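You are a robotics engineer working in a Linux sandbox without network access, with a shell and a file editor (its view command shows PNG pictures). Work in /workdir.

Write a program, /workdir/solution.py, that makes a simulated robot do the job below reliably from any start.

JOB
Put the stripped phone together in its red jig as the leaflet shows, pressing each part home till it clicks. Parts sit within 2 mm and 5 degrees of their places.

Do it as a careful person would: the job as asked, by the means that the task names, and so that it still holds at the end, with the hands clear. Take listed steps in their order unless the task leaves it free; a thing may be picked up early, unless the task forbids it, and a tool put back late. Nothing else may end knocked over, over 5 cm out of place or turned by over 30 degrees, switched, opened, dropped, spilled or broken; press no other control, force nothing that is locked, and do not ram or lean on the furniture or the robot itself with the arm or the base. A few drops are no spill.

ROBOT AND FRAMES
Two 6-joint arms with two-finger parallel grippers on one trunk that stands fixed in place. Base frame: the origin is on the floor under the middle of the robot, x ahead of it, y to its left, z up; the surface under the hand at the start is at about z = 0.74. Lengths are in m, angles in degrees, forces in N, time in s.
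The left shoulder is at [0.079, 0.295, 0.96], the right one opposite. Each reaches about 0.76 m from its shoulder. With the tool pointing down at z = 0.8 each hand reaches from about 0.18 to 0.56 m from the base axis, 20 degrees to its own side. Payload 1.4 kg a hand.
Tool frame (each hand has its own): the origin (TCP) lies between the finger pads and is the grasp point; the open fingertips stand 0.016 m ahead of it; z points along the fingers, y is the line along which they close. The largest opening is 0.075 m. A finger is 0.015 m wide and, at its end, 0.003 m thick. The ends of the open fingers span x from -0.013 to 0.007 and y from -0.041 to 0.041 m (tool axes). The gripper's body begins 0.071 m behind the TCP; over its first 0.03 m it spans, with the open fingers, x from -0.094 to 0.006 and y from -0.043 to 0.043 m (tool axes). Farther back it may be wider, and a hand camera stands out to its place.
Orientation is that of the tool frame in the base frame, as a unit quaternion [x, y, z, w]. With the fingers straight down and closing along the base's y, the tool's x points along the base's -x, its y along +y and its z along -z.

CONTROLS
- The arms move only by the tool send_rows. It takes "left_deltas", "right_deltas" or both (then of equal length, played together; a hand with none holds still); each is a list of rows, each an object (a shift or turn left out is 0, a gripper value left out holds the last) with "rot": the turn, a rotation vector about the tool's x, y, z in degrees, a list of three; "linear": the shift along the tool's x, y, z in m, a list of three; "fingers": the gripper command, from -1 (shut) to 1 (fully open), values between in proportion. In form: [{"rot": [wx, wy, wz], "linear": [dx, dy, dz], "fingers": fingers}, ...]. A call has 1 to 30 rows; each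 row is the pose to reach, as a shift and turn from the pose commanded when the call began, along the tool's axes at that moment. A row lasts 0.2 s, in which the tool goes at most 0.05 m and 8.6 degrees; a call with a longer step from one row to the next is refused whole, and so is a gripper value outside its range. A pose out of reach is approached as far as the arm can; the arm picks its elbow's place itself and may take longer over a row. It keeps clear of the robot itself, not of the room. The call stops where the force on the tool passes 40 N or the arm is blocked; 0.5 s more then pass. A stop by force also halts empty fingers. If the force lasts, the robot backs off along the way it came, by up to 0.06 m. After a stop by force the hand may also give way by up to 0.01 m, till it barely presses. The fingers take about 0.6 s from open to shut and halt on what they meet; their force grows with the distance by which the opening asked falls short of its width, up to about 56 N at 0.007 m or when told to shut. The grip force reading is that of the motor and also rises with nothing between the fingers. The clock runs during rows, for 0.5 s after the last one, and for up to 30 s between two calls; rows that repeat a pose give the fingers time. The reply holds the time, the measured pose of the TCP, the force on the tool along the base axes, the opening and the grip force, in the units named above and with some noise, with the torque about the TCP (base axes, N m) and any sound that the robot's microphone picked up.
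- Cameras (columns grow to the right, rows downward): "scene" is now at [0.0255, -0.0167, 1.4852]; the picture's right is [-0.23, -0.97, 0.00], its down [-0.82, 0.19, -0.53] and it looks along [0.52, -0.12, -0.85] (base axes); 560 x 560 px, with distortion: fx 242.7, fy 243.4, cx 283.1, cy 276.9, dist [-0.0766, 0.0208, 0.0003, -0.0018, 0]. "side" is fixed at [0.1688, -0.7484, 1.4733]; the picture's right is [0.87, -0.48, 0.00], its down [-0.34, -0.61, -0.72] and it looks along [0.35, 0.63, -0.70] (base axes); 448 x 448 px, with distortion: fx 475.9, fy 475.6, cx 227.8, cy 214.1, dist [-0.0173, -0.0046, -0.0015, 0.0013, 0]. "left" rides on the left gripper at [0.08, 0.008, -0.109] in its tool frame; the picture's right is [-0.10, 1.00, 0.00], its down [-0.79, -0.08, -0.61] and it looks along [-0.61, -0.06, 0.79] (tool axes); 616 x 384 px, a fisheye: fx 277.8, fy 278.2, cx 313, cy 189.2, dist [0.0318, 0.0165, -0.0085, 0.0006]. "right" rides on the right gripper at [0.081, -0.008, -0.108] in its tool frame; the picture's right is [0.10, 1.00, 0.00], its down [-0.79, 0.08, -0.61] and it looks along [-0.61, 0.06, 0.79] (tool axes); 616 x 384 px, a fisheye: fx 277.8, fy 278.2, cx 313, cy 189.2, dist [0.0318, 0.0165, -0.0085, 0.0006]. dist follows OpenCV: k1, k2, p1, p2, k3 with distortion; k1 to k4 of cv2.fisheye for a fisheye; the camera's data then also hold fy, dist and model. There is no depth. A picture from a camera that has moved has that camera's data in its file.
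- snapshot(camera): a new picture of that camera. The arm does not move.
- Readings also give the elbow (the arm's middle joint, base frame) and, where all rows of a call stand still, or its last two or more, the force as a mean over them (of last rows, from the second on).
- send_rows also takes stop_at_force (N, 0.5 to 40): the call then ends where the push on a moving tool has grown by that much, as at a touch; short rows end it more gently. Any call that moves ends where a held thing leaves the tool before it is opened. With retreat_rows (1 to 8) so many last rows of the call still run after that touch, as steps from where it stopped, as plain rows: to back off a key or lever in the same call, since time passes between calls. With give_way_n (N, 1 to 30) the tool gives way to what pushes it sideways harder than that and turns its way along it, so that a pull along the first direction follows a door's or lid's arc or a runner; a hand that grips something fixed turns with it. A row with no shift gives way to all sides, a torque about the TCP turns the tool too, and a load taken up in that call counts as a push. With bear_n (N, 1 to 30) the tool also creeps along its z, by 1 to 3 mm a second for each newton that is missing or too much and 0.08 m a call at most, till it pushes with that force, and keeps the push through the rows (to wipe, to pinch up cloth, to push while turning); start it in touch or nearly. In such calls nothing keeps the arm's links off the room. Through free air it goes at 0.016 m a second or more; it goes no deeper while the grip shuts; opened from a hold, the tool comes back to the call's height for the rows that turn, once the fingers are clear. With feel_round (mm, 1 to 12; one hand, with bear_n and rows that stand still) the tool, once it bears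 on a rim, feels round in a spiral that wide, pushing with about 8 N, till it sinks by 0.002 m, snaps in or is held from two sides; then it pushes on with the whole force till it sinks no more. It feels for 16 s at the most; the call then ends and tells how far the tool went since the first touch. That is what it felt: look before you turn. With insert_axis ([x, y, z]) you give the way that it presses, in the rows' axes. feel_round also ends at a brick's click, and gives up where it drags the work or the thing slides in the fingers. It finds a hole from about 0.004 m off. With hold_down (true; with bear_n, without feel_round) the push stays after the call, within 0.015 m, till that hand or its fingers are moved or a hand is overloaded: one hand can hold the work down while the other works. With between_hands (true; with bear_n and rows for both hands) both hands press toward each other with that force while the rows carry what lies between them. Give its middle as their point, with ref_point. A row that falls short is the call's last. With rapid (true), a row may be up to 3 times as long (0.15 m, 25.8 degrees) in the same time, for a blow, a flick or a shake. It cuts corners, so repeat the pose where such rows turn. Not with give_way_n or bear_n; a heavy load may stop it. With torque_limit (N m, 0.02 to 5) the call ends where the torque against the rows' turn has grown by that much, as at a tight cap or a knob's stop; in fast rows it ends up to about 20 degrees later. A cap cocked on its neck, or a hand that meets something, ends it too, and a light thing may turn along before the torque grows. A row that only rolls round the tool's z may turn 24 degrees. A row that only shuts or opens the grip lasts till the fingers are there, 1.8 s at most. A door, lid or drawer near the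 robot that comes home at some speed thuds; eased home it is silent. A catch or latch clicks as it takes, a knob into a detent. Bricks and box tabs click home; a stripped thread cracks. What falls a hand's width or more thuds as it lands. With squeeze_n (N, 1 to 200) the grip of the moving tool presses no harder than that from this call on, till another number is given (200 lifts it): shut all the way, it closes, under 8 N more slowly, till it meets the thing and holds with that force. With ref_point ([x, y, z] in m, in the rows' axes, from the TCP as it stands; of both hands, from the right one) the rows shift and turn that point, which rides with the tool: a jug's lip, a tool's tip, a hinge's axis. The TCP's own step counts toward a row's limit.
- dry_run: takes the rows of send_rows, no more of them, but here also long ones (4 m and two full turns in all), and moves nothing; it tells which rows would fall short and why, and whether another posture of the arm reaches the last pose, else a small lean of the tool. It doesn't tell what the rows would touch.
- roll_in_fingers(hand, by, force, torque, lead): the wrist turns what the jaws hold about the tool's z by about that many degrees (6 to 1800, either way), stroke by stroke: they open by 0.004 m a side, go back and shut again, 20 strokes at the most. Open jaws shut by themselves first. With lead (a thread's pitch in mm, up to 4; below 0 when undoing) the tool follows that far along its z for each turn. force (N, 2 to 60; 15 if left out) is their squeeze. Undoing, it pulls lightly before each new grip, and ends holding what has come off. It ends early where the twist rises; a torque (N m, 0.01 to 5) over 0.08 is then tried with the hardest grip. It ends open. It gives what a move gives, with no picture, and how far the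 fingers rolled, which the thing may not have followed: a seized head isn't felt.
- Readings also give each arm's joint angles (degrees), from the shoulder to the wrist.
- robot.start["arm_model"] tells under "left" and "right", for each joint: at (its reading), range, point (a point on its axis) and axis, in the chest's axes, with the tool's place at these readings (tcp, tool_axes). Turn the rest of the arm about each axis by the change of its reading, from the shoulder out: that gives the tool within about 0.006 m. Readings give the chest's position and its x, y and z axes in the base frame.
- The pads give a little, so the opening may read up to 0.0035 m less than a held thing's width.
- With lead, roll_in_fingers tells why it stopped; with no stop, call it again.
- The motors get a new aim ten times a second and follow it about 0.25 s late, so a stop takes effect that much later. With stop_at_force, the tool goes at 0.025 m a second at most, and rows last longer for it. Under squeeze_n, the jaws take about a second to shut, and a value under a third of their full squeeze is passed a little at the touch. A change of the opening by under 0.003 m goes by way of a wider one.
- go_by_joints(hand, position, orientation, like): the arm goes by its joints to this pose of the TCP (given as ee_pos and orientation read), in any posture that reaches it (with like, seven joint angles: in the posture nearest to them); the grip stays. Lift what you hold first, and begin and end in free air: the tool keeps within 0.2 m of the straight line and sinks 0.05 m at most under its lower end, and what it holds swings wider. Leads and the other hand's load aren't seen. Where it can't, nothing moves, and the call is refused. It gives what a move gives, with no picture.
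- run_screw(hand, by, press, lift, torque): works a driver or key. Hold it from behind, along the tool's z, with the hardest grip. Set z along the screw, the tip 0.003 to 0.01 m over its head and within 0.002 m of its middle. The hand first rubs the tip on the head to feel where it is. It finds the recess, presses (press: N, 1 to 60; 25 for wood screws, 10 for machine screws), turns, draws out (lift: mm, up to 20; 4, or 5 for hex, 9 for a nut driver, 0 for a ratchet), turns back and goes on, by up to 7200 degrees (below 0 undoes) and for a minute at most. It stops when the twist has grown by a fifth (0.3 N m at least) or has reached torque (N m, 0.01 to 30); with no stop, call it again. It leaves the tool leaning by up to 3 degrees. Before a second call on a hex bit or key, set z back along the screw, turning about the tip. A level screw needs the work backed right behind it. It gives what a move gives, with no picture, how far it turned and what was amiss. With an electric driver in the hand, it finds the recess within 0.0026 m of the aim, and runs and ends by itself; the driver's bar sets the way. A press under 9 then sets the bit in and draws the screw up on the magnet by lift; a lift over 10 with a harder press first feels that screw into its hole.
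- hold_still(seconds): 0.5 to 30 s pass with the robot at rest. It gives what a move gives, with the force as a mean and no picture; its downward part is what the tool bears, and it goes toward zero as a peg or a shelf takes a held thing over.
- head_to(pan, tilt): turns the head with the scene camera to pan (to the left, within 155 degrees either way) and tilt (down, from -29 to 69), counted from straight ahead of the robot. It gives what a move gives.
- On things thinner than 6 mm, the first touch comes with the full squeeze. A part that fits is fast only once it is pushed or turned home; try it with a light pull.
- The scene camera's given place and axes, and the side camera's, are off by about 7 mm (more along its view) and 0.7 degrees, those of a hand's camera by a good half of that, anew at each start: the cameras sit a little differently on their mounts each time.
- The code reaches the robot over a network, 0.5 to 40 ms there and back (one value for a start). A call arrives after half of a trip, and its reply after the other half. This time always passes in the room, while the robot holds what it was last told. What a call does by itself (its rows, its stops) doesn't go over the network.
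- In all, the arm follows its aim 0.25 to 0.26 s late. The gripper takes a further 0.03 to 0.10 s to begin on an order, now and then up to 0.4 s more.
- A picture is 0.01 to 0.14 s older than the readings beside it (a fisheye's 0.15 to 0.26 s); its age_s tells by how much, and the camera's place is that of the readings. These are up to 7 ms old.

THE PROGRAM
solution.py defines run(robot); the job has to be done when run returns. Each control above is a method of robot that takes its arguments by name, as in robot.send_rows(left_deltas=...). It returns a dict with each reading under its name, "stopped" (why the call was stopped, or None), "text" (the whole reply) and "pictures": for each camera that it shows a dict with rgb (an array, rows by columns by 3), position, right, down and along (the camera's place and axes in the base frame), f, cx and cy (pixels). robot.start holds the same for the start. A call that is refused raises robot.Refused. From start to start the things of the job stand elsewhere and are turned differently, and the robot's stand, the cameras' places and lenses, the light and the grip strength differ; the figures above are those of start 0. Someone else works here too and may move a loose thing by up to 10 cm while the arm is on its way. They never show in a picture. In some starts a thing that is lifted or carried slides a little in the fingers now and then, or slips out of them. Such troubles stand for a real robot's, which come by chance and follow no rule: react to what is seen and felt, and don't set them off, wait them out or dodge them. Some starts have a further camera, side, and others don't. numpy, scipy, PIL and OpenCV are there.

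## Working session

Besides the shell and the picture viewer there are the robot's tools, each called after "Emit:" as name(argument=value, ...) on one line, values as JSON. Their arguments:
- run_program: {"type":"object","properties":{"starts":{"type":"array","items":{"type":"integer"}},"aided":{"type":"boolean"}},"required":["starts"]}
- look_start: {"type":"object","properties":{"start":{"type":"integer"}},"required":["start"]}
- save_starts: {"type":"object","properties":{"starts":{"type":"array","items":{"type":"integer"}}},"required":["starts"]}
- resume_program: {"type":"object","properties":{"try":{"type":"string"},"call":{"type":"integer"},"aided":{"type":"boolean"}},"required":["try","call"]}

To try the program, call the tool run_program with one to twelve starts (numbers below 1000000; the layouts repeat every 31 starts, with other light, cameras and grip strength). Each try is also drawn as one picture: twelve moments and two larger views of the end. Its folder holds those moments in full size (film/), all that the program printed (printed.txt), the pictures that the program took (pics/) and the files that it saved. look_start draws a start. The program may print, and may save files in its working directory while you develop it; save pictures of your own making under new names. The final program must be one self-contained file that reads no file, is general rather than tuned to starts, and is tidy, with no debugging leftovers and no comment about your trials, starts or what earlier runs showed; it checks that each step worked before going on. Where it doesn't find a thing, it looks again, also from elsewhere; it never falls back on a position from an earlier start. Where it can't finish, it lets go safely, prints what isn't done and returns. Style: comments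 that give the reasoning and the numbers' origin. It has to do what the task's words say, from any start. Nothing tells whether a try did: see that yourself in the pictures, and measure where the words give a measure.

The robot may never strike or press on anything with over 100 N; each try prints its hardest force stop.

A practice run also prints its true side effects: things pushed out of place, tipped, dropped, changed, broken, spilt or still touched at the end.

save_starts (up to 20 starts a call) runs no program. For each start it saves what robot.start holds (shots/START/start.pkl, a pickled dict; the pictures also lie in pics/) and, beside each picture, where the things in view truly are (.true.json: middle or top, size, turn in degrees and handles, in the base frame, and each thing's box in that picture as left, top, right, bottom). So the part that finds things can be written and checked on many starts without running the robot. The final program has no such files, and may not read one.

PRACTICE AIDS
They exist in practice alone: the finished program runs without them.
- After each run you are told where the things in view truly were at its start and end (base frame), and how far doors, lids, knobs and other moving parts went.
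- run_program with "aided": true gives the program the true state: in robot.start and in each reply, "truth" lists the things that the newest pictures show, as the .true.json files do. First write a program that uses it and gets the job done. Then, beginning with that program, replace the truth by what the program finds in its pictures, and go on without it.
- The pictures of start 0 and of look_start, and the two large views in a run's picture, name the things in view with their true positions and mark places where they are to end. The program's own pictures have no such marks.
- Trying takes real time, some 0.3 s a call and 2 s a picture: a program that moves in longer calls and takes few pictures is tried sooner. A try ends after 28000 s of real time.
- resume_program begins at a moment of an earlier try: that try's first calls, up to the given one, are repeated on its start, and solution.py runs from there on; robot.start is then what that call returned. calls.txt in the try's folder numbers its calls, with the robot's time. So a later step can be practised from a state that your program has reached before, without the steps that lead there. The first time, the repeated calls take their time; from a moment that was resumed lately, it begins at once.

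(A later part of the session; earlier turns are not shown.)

```bash
cd /workdir; cat src/h_job.py
```

```text
# ---------------------------------------------------------------- the job

ASIDE = {"left": pose(upright(45), (215, 480, 950)), "right": pose(upright(-45), (215, -480, 950))}
WAITING = {"left": pose(upright(0), (330, 330, 835)), "right": pose(upright(0), (330, -330, 835))}
CARRY = 40.0
SQUEEZE = 20.0


def level(T, z):
    return flat(T[0, 3], T[1, 3], z, yaw_of(T))


def offset(P, S):
    """How far P lies from S along the axes of S, and how far it is turned."""
    return unstep(inv(S) @ P)[[0, 1, 5]]


def gap(plate, T, points):
    """How far the nearest of the points lies outside the plate at T; below 0 if inside."""
    return (abs(carry(inv(T), points)[..., :2]) - plate.size / 2).max(-1).min()


def rim(thing, T):
    return carry(T, along_edges(at_height(outline(*thing.size), 0), 12))


def rest_of(part):
    return LARGE if part in LARGE_PARTS or part is HANDLE else SMALL


class Job:
    def __init__(self, robot):
        self.robot, self.reckoning, self.sounds = robot, Reckoning(), []
        self.left, self.right = self.hands = [Hand(robot, name, self.reckoning, self.sounds) for name in FOOT]
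        self.lies = {}          # where the parts lie that have left their posts
        self.fitted = []
        self.heard = 0          # how many of the sounds came before the present part was taken up
        self.laid_with = {}     # the grip with which each part was laid in
        self.misses = []        # the parts and headings of the grips that have failed
        self.borrowed = None    # where the large rest stood before it was pulled nearer

    # ------------------------------------------------------------ what is where

    def place(self, plate):
        return self.reckoning.place(plate.name)

    def seat(self, part):
        return self.place(JIG) @ part.seat

    def where(self, part):
        return self.lies.get(part, self.place(rest_of(part)) @ part.slot)

    def clicks(self):
        """How many parts are home, going by the sounds."""
        return self.sounds.count("snap") - self.sounds.count("pop")

    def snapped(self):
        return self.sounds[self.heard:][-1:] == ["snap"]

    def settled(self, part, T):
        """The pose in which the part comes to lie if it is let go at T."""
        under = carry(T, at_height(outline(*(0.6 * part.size)), 0))
        heights = [0.0] + [p.top for p in (JIG, SMALL, LARGE) if gap(p, self.place(p), under) < 0]
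        if gap(PANEL, self.place(JIG), under) < 0:
            heights.append(CHASSIS)
        heights += [p.seat[2, 3] + p.top for p in self.fitted
                    if p is not FRAME and gap(p, self.seat(p), T[:3, 3]) < 0]
        if norm(offset(T, self.seat(part))[:2]) < 5:
            heights = [part.seat[2, 3] + PROUD]
        for other in ORDER:
            if gap(other, self.place(rest_of(other)) @ other.slot, T[:3, 3]) < -0.12 * other.size.min():
                heights.append(POSTS)
        return level(T, TABLE + max(heights))

    def as_now(self, plate):
        """The plate without the parts that have left it."""
        left = [p for p in ORDER if rest_of(p) is plate and (p not in self.lies or self.on_post(p))]
        return plate if plate is JIG else rest(plate.name, plate.size, left)

    def overview(self, plates):
        """Finds plates with the head camera, with the arms out of its way."""
        for hand in self.hands:
            hand.reset(ASIDE[hand.name])
        for pan in (None, 0, -25, 25):
            if pan is not None:
                self.robot.head_to(pan=pan, tilt=55)
            view = View(self.robot.snapshot(camera="scene")["pictures"]["scene"])
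            bench = inv(view.told) @ flat(500, -150, TABLE)
            colour, free = view.from_above(bench, 170, 5)
            view.grey = np.median(colour[free], 0)
            for plate in list(plates):
                if plate.name in self.reckoning.slot:
                    T, score = search(view, self.as_now(plate), inv(view.told) @ self.place(plate), 220, 40)
                else:
                    T, score = search(view, plate, bench, 450)
                note("overview", plate.name, (view.told @ T)[:2, 3], yaw_of(view.told @ T), score)
                if score > 0.4:
                    self.reckoning.put(plate.name, view.told @ T, (12, 2))
                    plates = [p for p in plates if p is not plate]
            if not plates:
                return
        raise Setback(f"the {plates[0].name} isn't to be seen")

    def approach(self, hand, plate):
        """Takes a closer look at a plate that the head camera has found to within 30 mm."""
        self.use(hand)
        hand.arrive(self.over(hand, self.place(plate)[:3, 3], 110), 110, opening=75)
        view = hand.look()
        # From afar, a plate's ends are hard to tell apart.
        T = inv(hand.camera()) @ self.place(plate)
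        found = [search(view, self.as_now(plate), T @ flat(0, 0, 0, yaw), 55, 10) for yaw in (0, 90, 180, 270)]
        best = np.argmax([score for _, score in found])
        note("turns", plate.name, np.array([score for _, score in found]), offset(found[best][0], T))
        if best:
            self.reckoning.put(plate.name, self.place(plate) @ flat(0, 0, 0, 90 * best), (12, 2))
        hand.sight(view, plate, found[best][0])
        hand.arrive(self.over(hand, self.place(plate)[:3, 3], 60), 60)
        if plate not in self.look(hand).plates:
            raise Setback(f"the {plate.name} isn't where it seemed")

    def survey(self):
        """Finds the plates, and lets each arm learn its errors from them."""
        self.reckoning.forget()
        self.overview([JIG, SMALL, LARGE])
        for hand, plate in ((self.left, SMALL), (self.right, LARGE), (self.right, JIG)):
            self.approach(hand, plate)
            if plate is not LARGE:
                # Between the jig and the small rest, both arms see both.
                hand.arrive(self.over(hand, (self.place(JIG) + self.place(SMALL))[:3, 3] / 2, 90), 60)
                self.look(hand)

    def find_again(self, plate):
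        """Looks for a rest from afar and from close by; says whether it has been moved."""
        before = self.place(plate)
        self.overview([plate])
        self.approach(self.left if plate is SMALL else self.right, plate)
        return abs(offset(self.place(plate), before)).max() > 12

    def over(self, hand, point, height):
        """A pose from which the hand's camera sees a point well: as far out as the arm allows."""
        out = point[:2] - FOOT[hand.name][:2]
        heading = np.arctan2(out[1], out[0]) / DEG
        far = np.clip(norm(out) + 30, 280, 440)
        R = upright(heading, np.clip((norm(out) - far) / 8, 0, 20))
        return tip_at(R, np.r_[FOOT[hand.name][:2] + out / norm(out) * far, TABLE + height])

    def look(self, hand, view=None):
        """A picture from the hand; the plates in it tell where the hand truly is."""
        view, tip = view or hand.look(), hand.tip()
        near = sorted((JIG, SMALL, LARGE), key=lambda p: gap(p, self.place(p), tip))
        view.plates = [p for p in near if gap(p, self.place(p), tip) < 70 + tip[2] - TABLE and hand.sight(view, p)]
        note("look", self.robot.n, hand.name, [p.name for p in view.plates], "innov", hand.tip() - tip)
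        return view

    def locate(self, hand, view, part, half):
        """Finds the part near where it is thought to lie."""
        camera, P = hand.camera(), self.where(part)
        T, score = search(view, part, inv(camera) @ P, half, 10 + half / 2)
        note("locate", part.name, round(score, 2), offset(camera @ T, P))
        # The farther from its expected place, the better the match has to be.
        if score < np.interp(norm(offset(camera @ T, P)[:2]), (3, 10), (0.22, 0.38)):
            raise Lost(f"the {part.name} isn't there")
        # The height that it is taken to lie at shifts it along the line of sight.
        top, z = carry(camera @ T, (0, 0, part.top)), self.settled(part, camera @ T)[2, 3]
        slide = (top - camera[:3, 3]) * (z - P[2, 3]) / (top[2] - camera[2, 3])
        T, _ = fit_faces(view, part.faces, part.paints, inv(camera) @ shifted(camera @ T, *slide),
                         [2, 2, 0.1, 0.2, 0.2, 4])
        self.lies[part] = level(camera @ T, z)
        note("   fit", offset(self.lies[part], P), z - TABLE, tr(self.robot, part, self))
        return self.lies[part]

    def hunt(self, part):
        """Looks for a part that has slipped, or been moved with or without its rest."""
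        plate, P = rest_of(part), self.where(part)
        if gap(plate, self.place(plate), P[:3, 3]) < 0 and self.find_again(plate):
            self.lies.pop(part, None)
            return
        best, most = None, 0.4
        for x, y in ((0, 0), (-90, 0), (80, 0), (0, 140), (0, -140), (-90, 140), (-90, -140)):
            spot = shifted(P, x, y)[:3, 3]
            hand = min(self.hands, key=lambda hand: norm(FOOT[hand.name] - spot))
            self.use(hand)
            hand.arrive(self.over(hand, spot, 70), 60, opening=75)
            view, camera = self.look(hand), hand.camera()
            for other in ORDER:
                if other is not part and (other not in self.fitted or other.radius < 15):
                    view.hide(carry(inv(camera) @ self.where(other), np.vstack(other.faces)), 1)
            T, score = search(view, part, inv(camera) @ flat(*spot[:2], TABLE + 6, yaw_of(P)), 130)
            note("hunt", (camera @ T)[:2, 3], yaw_of(camera @ T), score)
            if score > most:
                best, most = camera @ T, score
            if most > 0.62:
                break
        if best is not None:
            self.lies[part] = self.settled(part, best)

    # ------------------------------------------------------------ handling

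    def use(self, hand):
        """Sends the other hand out of this one's way."""
        for other in self.hands:
            if other is not hand:
                self.park(other)

    def park(self, hand):
        if norm((WAITING[hand.name] - hand.tool())[:3, 3]) > 30 and hand.tip()[2] < TABLE + 160:
            path = hand.rise(max(TABLE + 60 - hand.tip()[2], 1))
            hand.send(path + hand.swing(path[-1], hand.joints(WAITING[hand.name])))

    def choose(self, hand, part, across, poses, least=0, fit=lambda grip: True):
        """The most upright grip that the arm can take with the part at each of these poses,
        at the last with the least leeway given."""
        def worth(grip):
            room = [min(leeway(inverse(hand.name, grip.at(T, h))) for h in (0, 25)) for T in poses]
            if room[-1] < least or min(room[:-1], default=0) < 0:
                return -np.inf
            return (min(*room, 16) - 0.2 * abs(grip.lean) - 0.1 * abs(grip.along)
                    - 4 * self.misses.count((part, grip.heading)))
        ranked = sorted(((worth(grip), grip) for grip in grips(part, across)), key=lambda pair: -pair[0])
        return next((grip for value, grip in ranked if value > -np.inf and fit(grip)), None)

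    def sees_end(self, grip, height=4.0):
        """Whether one of the jig's ends is in sight with the part held over its seat."""
        view, hand = View(self.right.picture), self.right
        jig = hand.in_camera @ inv(grip.at(grip.part.seat, height))
        hide_gripper(view, hand.in_camera, grip.width)
        view.hide(carry(jig @ shifted(grip.part.seat, z=height), np.vstack(grip.part.faces)), 2)
        points = [[(side * x, y, JIG.top) for side in (-1, 1) for y in range(-48, 49, 3)] for x in (86, 97)]
        return view.sample(view.project(carry(jig, points)))[1].all(0).sum() >= 8

    def seating_grip(self, part, *poses, least=0):
        return self.choose(self.right, part, part.across, [self.seat(part), *poses], least, self.sees_end)

    def pick(self, hand, grip, least=0):
        """Takes the part from where it lies; says False if it lies too differently for this grip."""
        part, before, self.heard = grip.part, self.where(grip.part), len(self.sounds)
        in_phone = gap(PANEL, self.place(JIG), before[:3, 3]) < 0
        self.use(hand)
        hand.arrive(grip.at(before, 16), CARRY, opening=min(75, grip.width + (9 if in_phone else 16)))
        if gap(rest_of(part), self.place(rest_of(part)), before[:3, 3]) < 0:
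            self.reckoning.loosen(rest_of(part).name)
        P = self.locate(hand, self.look(hand), part, 8 if in_phone else 25)
        if abs(offset(P, before)).max() > 12 or leeway(inverse(hand.name, grip.at(P))) < least - 4:
            return False
        # On a post, and over the phone's pocket walls, the tips go by sight. On the bench, and beside
        # the flex on the battery, they go down till they touch what the part lies on.
        by_sight = self.on_post(part) or in_phone and part is not FLEX
        tips = part.tips if self.on_post(part) else min(0.8, part.top - 1.1) if by_sight else 0.0
        touch = 0.0 if by_sight else 2.0
        T = grip.at(P, tips)

        def near(more):
            miss = unstep(inv(T) @ hand.tool())
            note("pick miss", miss, hand.force)
            return norm(miss[:2]) < 1.6 + more and abs(miss[2]) < (0.5 if in_phone else 0.9) + more + touch
        for k in range(10 if by_sight else 3):
            hand.arrive(T, press=touch)
            if near(0.1 * k):
                if by_sight:
                    hand.relax()
                if near(0.1 * k + 0.4):
                    break
        # Shutting farther than needed for the squeeze would only make a miss worse.
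        hand.grip(grip.width - 5, 7, press=touch, squeeze_n=SQUEEZE)
        note("closed", hand.opening, hand.reply[hand.name + "_grasp_force"], unstep(inv(T) @ hand.tool()))
        if not -3 < hand.opening - grip.width < 1.5:
            self.misses.append((part, grip.heading))
            hand.grip(grip.width + 9, 3)
            raise Setback(f"the fingers missed the {part.name}")
        # The jaws have centred the part and turned it square to themselves.
        x, _, z = (flat(0, 0, 0, -grip.heading) @ inv(P) @ hand.tool() @ inv(grip.tool))[:3, 3]
        hand.held = grip, inv(Grip(part, grip.heading, grip.lean, grip.along + x).at(np.eye(4), 0 if touch else z))
        return True

    def on_post(self, part):
        P = self.where(part)
        return abs(P[2, 3] - TABLE - POSTS) < 0.1 and gap(JIG, self.place(JIG), P[:3, 3]) > 0

    def check_hold(self, hand):
        grip, _ = hand.held
        if abs(hand.opening - grip.width) > 3.5:
            raise Setback(f"the {grip.part.name} slipped")

    def let_go(self, hand, room, press=0.0):
        grip, held = hand.held
        self.lies[grip.part], hand.held = self.settled(grip.part, hand.tool() @ held), None
        hand.grip(min(75, grip.width + room), 2, press=press)

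    def set_down(self, hand):
        """Lays the held part on the bare bench, where and how the right hand can best take it."""
        grip, held = hand.held
        second = self.seating_grip(grip.part)
        nearest = -75 if hand is self.left else -200    # the left arm must stay clear of the right
< truncated lines 294-296 >
...T[:3, 3]) for p in (JIG, SMALL, LARGE)) - grip.part.radius
            room = min(leeway(inverse(hand.name, T @ inv(held))), leeway(inverse("right", second.at(T))))
            return (min(clear, 45) + 2 * min(room, 20) - 0.05 * abs(wrap(yaw_of(T) + second.heading))
                    - 0.03 * norm(T[:3, 3] - self.place(JIG)[:3, 3]))
        spot = max((flat(x, y, TABLE, yaw) for x in (310, 340, 370) for y in range(nearest, 101, 25)
                    for yaw in range(-180, 180, 15)), key=worth)
        note("spot", spot[:2, 3], yaw_of(spot), worth(spot), second)
        low = min(0.0, carry(inv(held), TIP_END)[2])
        hand.arrive(shifted(spot, z=-low) @ inv(held), CARRY, press=2)
        self.check_hold(hand)
        self.let_go(hand, 14, press=1)

    def hover(self, part, tips):
        """How high over its seat a part, with the tips so far under it, is clear of rims and neighbours."""
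        tops = [p.seat[2, 3] + p.height for p in self.fitted if gap(part, part.seat, rim(p, p.seat)) < 4]
        return max(PROUD + 2, max(tops + [CHASSIS + 0.8]) + 1.2 + max(tips, 0) - part.seat[2, 3])

    def measure_hold(self, view, grip, held):
        """The held part's pose in the tool's frame. It may have slid along the jaws, but hardly else."""
        part, T = grip.part, self.right.in_camera @ held
        along = np.array([1.0, 0.0] if grip.heading % 180 == 0 else [0.0, 1.0])
        found, score = search(view, part, T, 0.6 + 12 * along, 0)
        note("held search", score, offset(found, T))
        if score < 0.2:
            raise Setback(f"the {part.name} doesn't sit right in the fingers")
        # The outline tells much about a large part, but a small one's is mixed up with shadows.
        free = (part.radius / 55) ** 2
        spread = np.r_[0.15 + free * along, 0.15 + free / 2, 0.15 + free * along[::-1], 0.5]
        T, spread = fit_faces(view, part.faces, part.paints, T @ flat(*along * offset(found, T)[:2], 0), spread)
        note("in hand", unstep(inv(self.right.in_camera @ held) @ T), spread, self.right.opening)
        return inv(self.right.in_camera) @ T

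    def lay_in(self):
        """Brings the part in the right hand over its seat, and lets it go just above."""
        hand = self.right
        grip, as_taken = hand.held
        part, held = grip.part, as_taken
        self.laid_with[part] = grip
        height = self.hover(part, -carry(inv(held), TIP_END)[2])

        def near(within):
            miss = unstep(inv(self.seat(part)) @ hand.tool() @ held)
            note("   miss", miss, hand.force, tr(self.robot, part, self) if within == 0.9 + 0.1 * look else "")
            return (norm(miss[:2]) + abs(miss[5]) * DEG * part.radius / 2 < within
                    and abs(miss[2] - height) < 2 * within and not hand.touches())
        hand.arrive(shifted(self.seat(part), z=height + 3) @ inv(held), CARRY)
        # Should the part snap in while it is held, lifting it would pull the phone out of the jig.
        for look in range(5):
            if self.snapped():
                break
            self.check_hold(hand)
            view = hand.look()
            held = self.measure_hold(view, grip, as_taken)
            hand.held = grip, held
            view.hide(carry(hand.in_camera @ held, np.vstack(part.faces)), 2)
            if JIG not in self.look(hand, view).plates:
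                raise Setback("the jig isn't in sight")
            if near(0.9 + 0.1 * look):
                break
            # Friction allows no small corrections, so the hand comes down afresh till it is near enough.
            for k in range(12):
                hand.arrive(shifted(self.seat(part), z=height) @ inv(held))
                if self.snapped() or near(0.65 + 0.05 * k):
                    break
                height += 0.3 * hand.touches()
            hand.relax()
        self.let_go(hand, 7)
        note("opened", unstep(inv(self.seat(part)) @ hand.tool() @ held))
        hand.send(hand.rise(20))

    def stance(self, grip):
        """Tool axes for pressing. Leaning tips would tip a small part, so the hand stands as upright
        as it can; with the wrist rolled sideways it reaches 50 mm farther."""
        point = shifted(self.seat(grip.part) @ grip.part.push, z=25)[:3, 3]
        out = point - FOOT["right"]
        heading = np.arctan2(out[1], out[0]) / DEG
        own = wrap(yaw_of(self.seat(grip.part)) + grip.heading - heading)
        for lean, roll in product(range(40), (own, np.copysign(95, own))):
            R = upright(heading, lean) @ turn(2, -roll)
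            if leeway(inverse("right", tip_at(R, point))) > 10:
                return R
        raise Setback(f"the {grip.part.name}'s seat is out of reach")

    def inspect(self, grip):
        """A picture of the part at its seat, from the stance in which it is pressed."""
        point = carry(self.seat(grip.part), (0, 0, grip.part.height + 10))
        self.right.arrive(tip_at(self.stance(grip), point), CHASSIS + 10, opening=min(75, grip.width + 12))
        return self.look(self.right)

    def press(self, grip):
        """Presses on the part with the shut fingertips, harder and harder, till something clicks."""
        hand, part, heard = self.right, grip.part, len(self.sounds)
        top = part.top if part.radius > 10 else part.height
        T = tip_at(self.stance(grip), carry(self.where(part) @ part.push, (0, 0, top)))
        hand.arrive(shifted(T, z=8), opening=0)
        if part.push[0, 3]:
            self.look(hand)
        hand.arrive(T, press=2)
        note("touch", (hand.tool() - T)[:3, 3], hand.force, "lean", round(np.arccos(-T[2, 2]) / DEG))
        # A part that lies right goes in with 2 to 4 N, a large one with up to 9 N.
        for last, force in ((2, 4), (4, 6), (6, 9), (9, 13))[:2 if part.radius < 20 else 4]:
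            if "snap" in self.sounds[heard:]:
                break
            hand.send([hand.q + hand.lag + hand.load((0, 0, -f)) for f in np.linspace(last, force, 3)[1:]])
            note("press", force, (hand.tool() - T)[:3, 3], hand.force)
        hand.send(hand.rise(20))

    def pull(self, plate, target):
        """Slides the large rest over the bench by the post that the battery has left free."""
        hand = self.right
        grip = self.choose(hand, HANDLE, "xy", [T @ HANDLE.slot for T in (self.place(plate), target)])
        if grip is None:
            raise Setback(f"the {plate.name} is out of reach")
        self.use(hand)
        hand.arrive(grip.at(self.where(HANDLE), 16), CARRY, opening=grip.width + 20)
        self.reckoning.loosen(plate.name)
        if plate not in self.look(hand).plates:
            self.find_again(plate)
            return
        start = self.place(plate)
        hand.arrive(grip.at(self.where(HANDLE), HANDLE.tips))
        hand.grip(0, 7, squeeze_n=40)
        note("handle", grip, hand.opening)
        if abs(hand.opening - grip.width) < 4:
            hold, way = inv(start) @ hand.tool(), unstep(inv(start) @ target)
            path = [hand.joints(start @ step(t * way) @ hold) for t in np.linspace(0, 1, int(norm(way) / 5) + 3)]
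            lead = hand.STICK * np.clip(np.gradient(path, axis=0) / 0.15, -1, 1)
            try:
                hand.send(list(path + 0.6 * lead + hand.load((0, 0, -2))) + path[-1:])
            finally:
                self.reckoning.put(plate.name, hand.tool() @ inv(hold), (8, 3))
            note("pulled", offset(self.place(plate), target), hand.force, hand.opening)
        hand.grip(grip.width + 16, 3)
        hand.arrive(grip.at(self.where(HANDLE), 40))
        self.look(hand)
        note("rest at", offset(self.place(plate), target))

    def bring_nearer(self, part):
        """Pulls the large rest just so far that all that is left on it is within reach, if it can."""
        start = self.place(LARGE)

        def will_do(T):
            swept = np.vstack([rim(LARGE, start @ step(t * unstep(inv(start) @ T))) for t in (0.25, 0.5, 1)])
            clear = min(15, gap(JIG, self.place(JIG), rim(LARGE, start)))
            return (norm((T @ PANEL.slot)[:2, 3] - FOOT["right"][:2]) < 505
                    and gap(JIG, self.place(JIG), swept) >= clear
                    and gap(LARGE, T, rim(JIG, self.place(JIG))) > 0)
        moves = sorted(((x, y, yaw) for x in range(0, -241, -10) for y in range(-60, 61, 20)
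                        for yaw in (0, -10, 10, -20, 20)), key=lambda m: norm(m))
        for x, y, yaw in moves:
            T = shifted(start, x, y) @ flat(0, 0, 0, yaw)
            if will_do(T) and self.seating_grip(part, T @ part.slot, least=16):
                note("pull by", x, y, yaw)
                self.borrowed = start if self.borrowed is None else self.borrowed
                self.lies.pop(part, None)
                self.pull(LARGE, T)
                return True
        return False

    # ------------------------------------------------------------ the steps

    def take_to_seat(self, part):
        """Brings the part one stage nearer to its seat."""
        P = self.where(part)
        # A nearly straight arm is unsteady. The battery's post, once it is free, is a handle on the rest.
        if part in LARGE_PARTS[1:] and self.on_post(part):
            if not self.seating_grip(part, P, least=8) and self.bring_nearer(part):
                return
        grip = self.seating_grip(part, P)
        note("stage", part.name, P[:3, 3], yaw_of(P), grip)
        # The small parts are taken flush with the tips, as only the bench allows.
        if grip and (part in LARGE_PARTS or not self.on_post(part)):
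            if self.pick(self.right, grip):
                self.lay_in()
            return
        for least, hand in product((0, -25), sorted(self.hands, key=lambda h: norm(FOOT[h.name] - P[:3, 3]))):
            grip = self.choose(hand, part, "y" if part.size[0] > 70 else "xy", [P], least)
            note("relay", hand.name, grip)
            if grip:
                if self.pick(hand, grip, least):
                    self.set_down(hand)
                return
        raise Lost(f"the {part.name} is out of reach")

    def lies_right(self, grip, within):
        """Whether the part lies near enough to its seat to be pressed. A click doesn't straighten it."""
        part = grip.part
        miss = offset(self.locate(self.right, self.inspect(grip), part, 8), self.seat(part))
        note("lies", miss)
        return norm(miss[:2]) < within and abs(miss[2]) < min(3.6, 2 / part.radius / DEG)

    def press_home(self, part):
        """Presses the part, if it lies at its seat, till it clicks; says whether it has."""
        if part not in self.laid_with or norm(offset(self.where(part), self.seat(part))[:2]) > 8:
            return False
        for first in (True, False):
            if self.snapped():
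                break
            # A gentle press does no harm, so the first is tried even if the part seems rather far off.
            if not self.lies_right(self.laid_with[part], 2.6 if first or "snap" in self.sounds[self.heard:] else 1.4):
                return False
            self.press(self.laid_with[part])
        note("HOME?", self.sounds[self.heard:], tr(self.robot, part, self))
        return "snap" in self.sounds[self.heard:]

    def mend(self):
        """A pop tells that a part has come out, but not which: those on top are pressed again."""
        last = self.fitted[-1]
        on_top = [p for i, p in enumerate(self.fitted)
                  if all(gap(q, q.seat, (p.seat @ p.push)[:3, 3]) > 0 for q in self.fitted[i + 1:])]
        for part in sorted(on_top, key=lambda p: (p is last, gap(last, last.seat, rim(p, p.seat)))):
            if self.clicks() >= len(self.fitted):
                return
            note("mend", part.name)
            grip = self.laid_with[part]
            if norm(offset(self.locate(self.right, self.inspect(grip), part, 8), self.seat(part))[:2]) > 4:
                self.fitted.remove(part)
                return
            self.lies[part] = self.seat(part)
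            self.press(grip)

    def recover(self):
        """After a setback: whatever is still held is laid down, and the hands go clear."""
        # A stop sets the commanded poses of both hands to where they stand.
        self.left.stopped = self.right.stopped = self.left.stopped or self.right.stopped
        for hand in self.hands:
            if hand.held and (self.snapped() or abs(hand.opening - hand.held[0].width) > 3.5):
                self.let_go(hand, 10)
            if hand.stopped:
                hand.start_afresh()
            if hand.held:
                self.set_down(hand)

    def fit(self, part):
        """Takes the part a stage farther; says whether it is home."""
        try:
            if not self.press_home(part):
                self.take_to_seat(part)
                return False
        except Lost:
            self.hunt(part)
            raise
        self.lies[part] = self.seat(part)
        self.fitted = [p for p in ORDER if p is part or p in self.fitted]
        return True

    def put_rest_back(self):
        if self.borrowed is None or abs(offset(self.place(LARGE), self.borrowed)).max() < 20:
            return True
        self.pull(LARGE, self.borrowed)
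        return False

    def leave(self):
        for hand in self.hands:
            self.park(hand)

    def attempt(self, tries, action, *things):
        """Repeats an action as long as it meets a setback or says False; says whether it got through."""
        for _ in range(tries):
            try:
                self.recover()
                if action(*things) is not False:
                    return True
            except (Setback, self.robot.Refused) as trouble:
                print(f"Setback: {trouble}.")
        return False

    def to_do(self):
        return [part for part in ORDER if part not in self.fitted]

    def assemble(self):
        # Each part covers or holds earlier ones, so work ends at the first that won't go in.
        for _ in range(len(ORDER) + 5):
            self.heard = len(self.sounds)
            note("=====", [p.name for p in self.to_do()[:1]], self.robot.n, self.robot.last["clock"], self.clicks())
            if not self.to_do() or not self.attempt(16, self.fit, self.to_do()[0]):
                return
            self.attempt(2, self.mend)


def run(robot):
    job = Job(robot)
    if job.attempt(3, job.survey):
        job.assemble()
    if not job.attempt(5, job.put_rest_back):
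        print("Not done: the large rest isn't back in its place.")
    if not job.attempt(3, job.leave):
        print("Not done: the hands aren't clear.")
    if job.to_do():
        print("Not fitted:", ", ".join(part.name for part in job.to_do()))
    elif job.clicks() < len(ORDER):
        print("Not sure: a part popped out and wasn't heard to go home again.")
    else:
        print("All parts have clicked home.")
```

```bash
cd /workdir; cat src/f_arm.py src/g_hand.py
```

```text
# ---------------------------------------------------------------- the arm's build

# From robot.start["arm_model"]. Joints: swing, shoulder, elbow, wrist pitch, wrist side, roll.
FOOT = {"left": np.array([60.0, 300.0, 960.0]), "right": np.array([60.0, -300.0, 960.0])}
SHOULDER_OUT, UPPER, FORE, WRIST, ELBOW_BEND = 20.0, 264.0, 252.24, 74.0, 13.76
WRIST_TO_TCP = np.array([44.0, 0.0, 166.3])
# With less bend than this in the elbow, small errors of the pose become large ones of the joints.
STRAIGHT = ELBOW_BEND + 15


class Setback(Exception):
    """A step didn't work; it may be tried again."""


class Lost(Setback):
    """A part isn't where it was thought to be."""


def forward(hand, q):
    swing = turn(2, q[0])
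    slants = np.array([q[1], q[1] + q[2] - ELBOW_BEND, q[1] + q[2] + q[3]]) * DEG
    links = np.array([UPPER, FORE, WRIST])
    wrist = FOOT[hand] + swing @ (SHOULDER_OUT + links @ np.sin(slants), 0, links @ np.cos(slants))
    R = swing @ turn(1, q[1] + q[2] + q[3]) @ turn(0, q[4]) @ turn(2, q[5])
    return pose(R, wrist + R @ WRIST_TO_TCP)


def inverse(hand, T):
    """Joint angles for a pose of the tool; where it is too far, the elbow comes out under 13.76."""
    wrist = T[:3, 3] - T[:3, :3] @ WRIST_TO_TCP - FOOT[hand]
    swing = np.arctan2(wrist[1], wrist[0]) / DEG
    R = turn(2, -swing) @ T[:3, :3]
    side = np.arcsin(-R[1, 2]) / DEG
    pitch = np.arctan2(R[0, 2], R[2, 2]) / DEG % 360
    roll = yaw_of((turn(1, pitch) @ turn(0, side)).T @ R)
    out = np.hypot(*wrist[:2]) - SHOULDER_OUT - WRIST * np.sin(pitch * DEG)
    up = wrist[2] - WRIST * np.cos(pitch * DEG)
    c = (out ** 2 + up ** 2 - UPPER ** 2 - FORE ** 2) / (2 * UPPER * FORE)
    bend = np.arccos(np.clip(c, -1, 1))
    shoulder = (np.arctan2(out, up) - np.arctan2(FORE * np.sin(bend), UPPER + FORE * np.cos(bend))) / DEG
    elbow = bend / DEG + ELBOW_BEND - 100 * max(c - 1, 0)
    return np.array([swing, shoulder, elbow, pitch - shoulder - elbow, side, roll])


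def steerable(hand, T, pivot):
    """Joint angles for T; where the arm would be too straight, the tool leans out about the pivot."""
    out = pivot - FOOT[hand]
    axis = np.array([0, 0, 0, out[1], -out[0], 0]) / norm(out[:2])
    for lean in np.arange(0, 40, 0.2):
        q = inverse(hand, pose(p=pivot) @ step(lean * axis) @ pose(p=-pivot) @ T)
        if q[2] >= STRAIGHT:
            return q
    raise Setback(f"the {hand} arm doesn't reach so far")


def leeway(q):
    """Degrees left before a joint's stop, or before the arm is too straight.

    Only the latter may be overstepped, as a slight lean makes up for it: 5 degrees for 25.
    """
    stops = min(140 - q[2], 84 - abs(q[3]), 84 - abs(q[4]), 114 - abs(q[5]))
    return min(q[2] - STRAIGHT, stops) if stops > -4 else -np.inf


def lever_arms(hand, q):
    """How far the hand lies out from the shoulder, elbow and wrist, each as a share of its most."""
    fore = FORE * np.sin((q[1] + q[2] - ELBOW_BEND) * DEG)
    hand_out = 130 * np.sin((q[1] + q[2] + q[3]) * DEG)
    return np.array([(UPPER * np.sin(q[1] * DEG) + fore + hand_out) / 500,
                     (fore + hand_out) / 300, hand_out / 130])


class Reckoning:
    """Kalman filter for where the hands truly are, given their readings, and where the plates lie.

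    For each arm it holds the zero errors of the joints, their sag under the hand's weight, an
    error of the tool's frame, and a part that is forgotten as the arm moves on (play in the gears
    and all that isn't modelled).
    """
    PLAY = np.array([0.15, 0.12, 0.12, 0.2, 0.25, 0.3])

    def __init__(self):
        self.forget()

    def forget(self):
        arm = np.r_[[2.0] * 6, [1.0] * 3, [1.0] * 3, [0.5] * 3, self.PLAY]
        self.x = np.zeros(2 * len(arm))
        self.P = np.diag(np.tile(arm, 2) ** 2)
        self.slot = {"left": np.arange(len(arm)), "right": len(arm) + np.arange(len(arm))}
        self.last = {}

    def put(self, name, T, spread):
        """Starts a plate anew at pose T, uncertain by so many mm and degrees."""
        if name not in self.slot:
            self.slot[name] = len(self.x) + np.arange(3)
            self.x, self.P = np.pad(self.x, (0, 3)), np.pad(self.P, (0, 3))
        i = self.slot[name]
        self.x[i] = T[0, 3], T[1, 3], yaw_of(T)
        self.P[i, :] = self.P[:, i] = 0
        self.P[i, i] = np.square([spread[0], spread[0], spread[1]])

    def loosen(self, name):
        """Allows for a loose plate having been nudged since it was last seen."""
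        self.P[self.slot[name], self.slot[name]] += np.square([8.0, 8.0, 2.0])

    def place(self, name, x=None):
        px, py, yaw = (self.x if x is None else x)[self.slot[name]]
        return flat(px, py, TABLE, yaw)

    def kept(self, hand, q):
        return np.exp(-norm(q - self.last.get(hand, q)) / 40)

    def tool(self, hand, q, x=None):
        e = (self.x if x is None else x)[self.slot[hand]]
        sag = np.r_[0, e[6:9] * lever_arms(hand, q), 0, 0]
        return forward(hand, q + e[:6] + sag + self.kept(hand, q) * e[15:]) @ step(e[9:15])

    def joints(self, hand, T):
        """The readings with which the tool truly is at T."""
        tip = carry(T, TIP_END)
        q = steerable(hand, T, tip)
        for _ in range(5):
            q = steerable(hand, T @ inv(self.tool(hand, q)) @ forward(hand, q), tip)
        return q

    def move_on(self, hand, q):
        i, kept = self.slot[hand][15:], self.kept(hand, q)
        self.x[i] *= kept
        self.P[i, :] *= kept
        self.P[:, i] *= kept
        self.P[i, i] += (1.1 - kept ** 2) * self.PLAY ** 2
        self.last[hand] = q

    def expect(self, hand, name):
        """The plate's pose in the tool's frame, and the slopes of a step from it."""
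        def seen(x):
            return inv(self.tool(hand, self.last[hand], x)) @ self.place(name, x)
        T = seen(self.x)
        return T, slopes(lambda x: unstep(inv(T) @ seen(x)), self.x)

    def learn(self, hand, name, seen, covariance):
        """Takes in a fit that had this filter's expectation as its prior."""
        _, H = self.expect(hand, name)
        prior = H @ self.P @ H.T
        gain = self.P @ H.T @ np.linalg.inv(prior)
        for _ in range(4):
            now = inv(self.tool(hand, self.last[hand])) @ self.place(name)
            self.x = self.x + gain @ unstep(inv(now) @ seen)
        self.P = self.P - gain @ (prior - covariance) @ gain.T
        self.P = (self.P + self.P.T) / 2


# ---------------------------------------------------------------- moving a hand

def upright(heading, lean=0.0):
    """Tool axes: fingers down, camera behind the heading, tips leaning forward."""
    return turn(2, heading) @ turn(1, -lean) @ DOWN


def tip_at(R, point):
    """The tool's pose with these axes and the end of its fingers at the point."""
    return pose(R, point - R @ TIP_END)


class Hand:
    # Friction holds each joint until its aim is this far off (degrees, measured by slow steps).
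    STICK = np.array([0.3, 1.3, 1.2, 0.9, 0.7, 0.7])
    # Every arrival ends with the joints turning slowly this way, as they do when the hand sinks.
    # Friction and play are then the same each time, and the joints trail their aims by about LAG.
    WAY = np.array([1.0, 1.0, 1.0, -1.0, 1.0, 1.0])
    RUN_UP = np.array([0.5, 0.2, 0.9, 1.0, 1.1, 1.0])
    # N m for each degree between aim and reading, measured by pressing on the jig.
    STIFFNESS = np.array([80, 80, 80, 10, 10, 10]) * DEG
    LAG = np.array([0.28, 0.77, 0.2, -0.15, 0.46, 0.38])

    def __init__(self, robot, name, reckoning, sounds):
        self.robot, self.name, self.reckoning, self.sounds = robot, name, reckoning, sounds
        self.held, self.stopped, self.grey = None, False, np.full(3, 140.0)
        self.take(robot.start)
        self.aim, self.lag, self.arrivals = self.read, self.LAG, 0
        view = View(robot.start["pictures"][name])
        self.in_camera, self.calibrated = inv(view.told) @ self.read, False
        self.calibrate(view)

    def calibrate(self, view):
        found = find_fingertips(view, self.in_camera, self.opening)
        if found is not None:
            self.in_camera, self.calibrated = found, True

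    def listen(self, reply):
        """A part that goes home snaps; one that comes out again pops."""
        self.sounds += re.findall("snap|pop", reply.get("heard") or "")

    def take(self, reply):
        self.listen(reply)
        self.reply = reply
        self.read = pose(Rotation.from_quat(reply[self.name + "_orientation"]).as_matrix(),
                         1000 * np.array(reply[self.name + "_ee_pos"]))
        self.q = inverse(self.name, self.read)
        self.opening = 1000 * reply[self.name + "_grip_width"]
        self.force = np.array(reply[self.name + "_force"])

    def tip(self):
        return carry(self.tool(), TIP_END)

    def tool(self):
        return self.reckoning.tool(self.name, self.q)

    def camera(self):
        return self.tool() @ inv(self.in_camera)

    def joints(self, T):
        return self.reckoning.joints(self.name, T)

    def reset(self, T):
        """Goes to a pose by the joints, after which the commanded pose is known exactly."""
        self.take(self.robot.go_by_joints(
            hand=self.name, position=list(T[:3, 3] / 1000),
            orientation=list(Rotation.from_matrix(T[:3, :3]).as_quat())))
        self.aim, self.stopped = T, bool(self.reply["stopped"])
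        if self.stopped:
            self.aim = self.read
            raise Setback(f"the {self.name} arm stopped on its way")

    def start_afresh(self):
        """Rises clear of the work from wherever a stop has left the hand."""
        self.send(self.rise(max(TABLE + 55 - self.tip()[2], 10)))
        self.reset(self.aim)

    def send(self, path, opening=None, **how):
        """Plays one row for each set of joint angles."""
        aims = [self.aim]
        for q in path:
            start, x = aims[-1], unstep(inv(aims[-1]) @ forward(self.name, q))
            n = int(max(norm(x[:3]) / 48, norm(x[3:]) / 8.3)) + 1
            aims += [start @ step(x * (k + 1) / n) for k in range(n)]
        for first in range(1, len(aims), 30):
            rows = []
            for aim in aims[first:first + 30]:
                x = unstep(inv(self.aim) @ aim)
                rows.append({"linear": list(x[:3] / 1000), "rot": list(x[3:])})
                if opening is not None:
                    rows[-1]["fingers"] = float(np.clip(opening / 37.5 - 1, -1, 1))
            self.take(self.robot.send_rows(**{self.name + "_deltas": rows}, **how))
            self.aim = aim
            if self.reply["stopped"] or "out of reach" in self.reply["text"]:
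                self.aim, self.stopped = self.read, True
                raise Setback(f"the {self.name} arm stopped: {self.reply['stopped'] or 'out of reach'}")

    def aimed(self):
        return inverse(self.name, self.aim)

    def relax(self):
        """Aims the joints where they are."""
        self.send([self.q] * 2)

    def grip(self, opening, rows=2, press=0.0, **how):
        """Moves the fingers. Their jolt frees the joints, so these must first be aimed where they are."""
        if not press and abs(self.aimed() - self.q).max() > 0.45:
            self.relax()
        aim = self.q + self.lag + self.load((0, 0, -press)) if press else self.aimed()
        self.send([aim] * rows, opening, **how)

    def rise(self, by):
        """Rows that lift the hand straight up. They are long and lead each joint by its friction, so
        that all joints start at once; else the tips would first sweep sideways."""
        n = int(by / 21) + 1
        ups = [self.joints(shifted(self.tool(), z=by * (k + 1) / n)) for k in range(n)]
        return [up + self.STICK * np.clip((ups[-1] - self.q) / 0.3, -1, 1) for up in ups + ups[-1:]]

    def swing(self, start, end):
        """Rows from one set of joint angles to another, eased, and never below the lower end."""
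        def tip(q):
            return carry(self.reckoning.tool(self.name, q), TIP_END)
        twist = norm(unstep(inv(forward(self.name, start)) @ forward(self.name, end))[3:])
        far = max(norm(tip(end) - tip(start)) / 25, norm(end - start) / 5, twist / 4.8)
        n = int(np.ceil(max(far, 1.3 * np.sqrt(far))))
        path = []
        for t in 0.5 - 0.5 * np.cos(np.arange(1, n + 1) * np.pi / n):
            q = start + t * (end - start)
            for _ in range(2):
                low = tip(start)[2] + t * (tip(end)[2] - tip(start)[2]) - tip(q)[2]
                q[1] += low / (tip(q + np.eye(6)[1])[2] - tip(q)[2])
            path.append(q)
        # Drawing the arm in, the shoulder trails by up to 2 degrees, which lets the hand hang 18 mm low.
        drawing = np.clip(np.diff([q[1] for q in [start] + path]) / 0.5, -1, 0)
        return list(path + drawing[:, None] * (0, 2, 0, 0, 0, 0))

    def arrive(self, T, over=0.0, press=0.0, opening=None):
        """Comes down on the true pose T, always in the same way.

        On the way there the tips keep so high over the bench; at the end they press so hard.
        """
        def lacking(T):
            return TABLE + over - carry(T, TIP_END)[2]
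        q = self.joints(T)
        high = self.joints(shifted(T, z=6)) + self.lag - self.WAY * self.RUN_UP
        back = high - 2 * self.WAY * self.STICK
        path = self.rise(lacking(self.tool())) if lacking(self.tool()) > 5 else [self.aimed()]
        if lacking(T) > 25:
            path += self.swing(path[-1], self.joints(shifted(T, z=lacking(T))))
        path = path + self.swing(path[-1], back) if over or abs(back - path[-1]).max() > 6 else [back]
        path += [back] + list(np.linspace(high - 0.6 * self.WAY * self.STICK, q + self.lag, 6))
        # Trailing takes the aim up to 20 mm under the bench; more would be a blow.
        if min(carry(self.reckoning.tool(self.name, row), TIP_END)[2] for row in path) < TABLE - 25:
            raise Setback(f"the {self.name} hand's way leads into the bench")
        if press:
            path += [q + self.lag + self.load((0, 0, -k * press), q) for k in (0.3, 0.65, 1)]
        self.send(path + path[-1:], opening)
        if not press and not self.touches():
            self.arrivals += 1
            self.lag = self.lag + np.clip(q - self.q, -1, 1) / min(self.arrivals + 1, 6)

    def touches(self):
        """After an arrival in free air, friction shows as an upward force of less than 2 N."""
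        return self.force[2] > 2.3

    def load(self, force, q=None):
        """How far the joints' aims must lead for the tips to push with this force, and only so."""
        J = slopes(lambda q: carry(forward(self.name, q), TIP_END), self.q if q is None else q)
        return J.T @ np.array(force, float) / (1000 * DEG * self.STIFFNESS)

    def look(self):
        """A picture without the gripper in it."""
        reply = self.robot.snapshot(camera=self.name)
        self.listen(reply)
        self.picture = reply["pictures"][self.name]
        view = View(self.picture)
        view.grey = self.grey
        if not self.calibrated and self.opening > 60:
            self.calibrate(view)
        hide_gripper(view, self.in_camera, self.opening)
        self.reckoning.move_on(self.name, self.q)
        return view

    def sight(self, view, plate, start=None):
        """Fits a plate in the picture and learns from it; says whether that worked."""
        T, H = self.reckoning.expect(self.name, plate.name)
        T, prior = self.in_camera @ T, H @ self.reckoning.P @ H.T
        fit = fit_plate(view, plate, T, prior, start)
        if fit is None:
            tries = [fit_plate(view, plate, T, prior, T @ flat(x, y, 0))
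                     for x in (-16, 0, 16) for y in (-16, 0, 16) if x or y]
            fit = max(filter(None, tries), key=lambda f: f[2], default=None)
        if fit is not None:
            self.reckoning.learn(self.name, plate.name, inv(self.in_camera) @ fit[0], fit[1])
            grey = bench_grey(view, plate, fit[0])
            view.grey = self.grey = self.grey if grey is None else grey
        return fit is not None


# ---------------------------------------------------------------- grips

class Grip:
    """A way to hold a level part: heading in its frame, lean, and a shift along the heading."""

    def __init__(self, part, heading, lean, along=0.0):
        self.part, self.heading, self.lean, self.along = part, heading, lean, along
        self.width = part.size[1 if heading % 180 == 0 else 0]
        R = upright(0, lean)
        # Leaning, the tips touch a thin part only near their lower corner.
        middle = R @ (TIP_END + (np.clip(lean / 4, -4, 4), 0, 0))
        lowest = min((R @ (x, 0, TIP_END[2]))[2] for x in TIP[0][1:3])
        self.tool = flat(0, 0, 0, heading) @ pose(R, (along - middle[0], 0, -lowest))

    def at(self, T, height=0.0):
        """The tool's pose with the tips' lowest corner so high over the underside of the part at T."""
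        return shifted(T @ self.tool, z=height)

    def __repr__(self):
        return f"Grip({self.heading}, {self.lean}, {self.along})"


def grips(part, across):
    """All grips that close across the given axes of a part."""
    for heading in [h for axis in across for h in {"y": (0, 180), "x": (90, -90)}[axis]]:
        spare = part.size[0 if heading % 180 == 0 else 1] / 2 - 12
        for along in [a for a in (0, -10, 10, -20, 20, -30, 30) if a == 0 or abs(a) <= spare]:
            for lean in range(-24, 37, 4):
                yield Grip(part, heading, lean, along)
```

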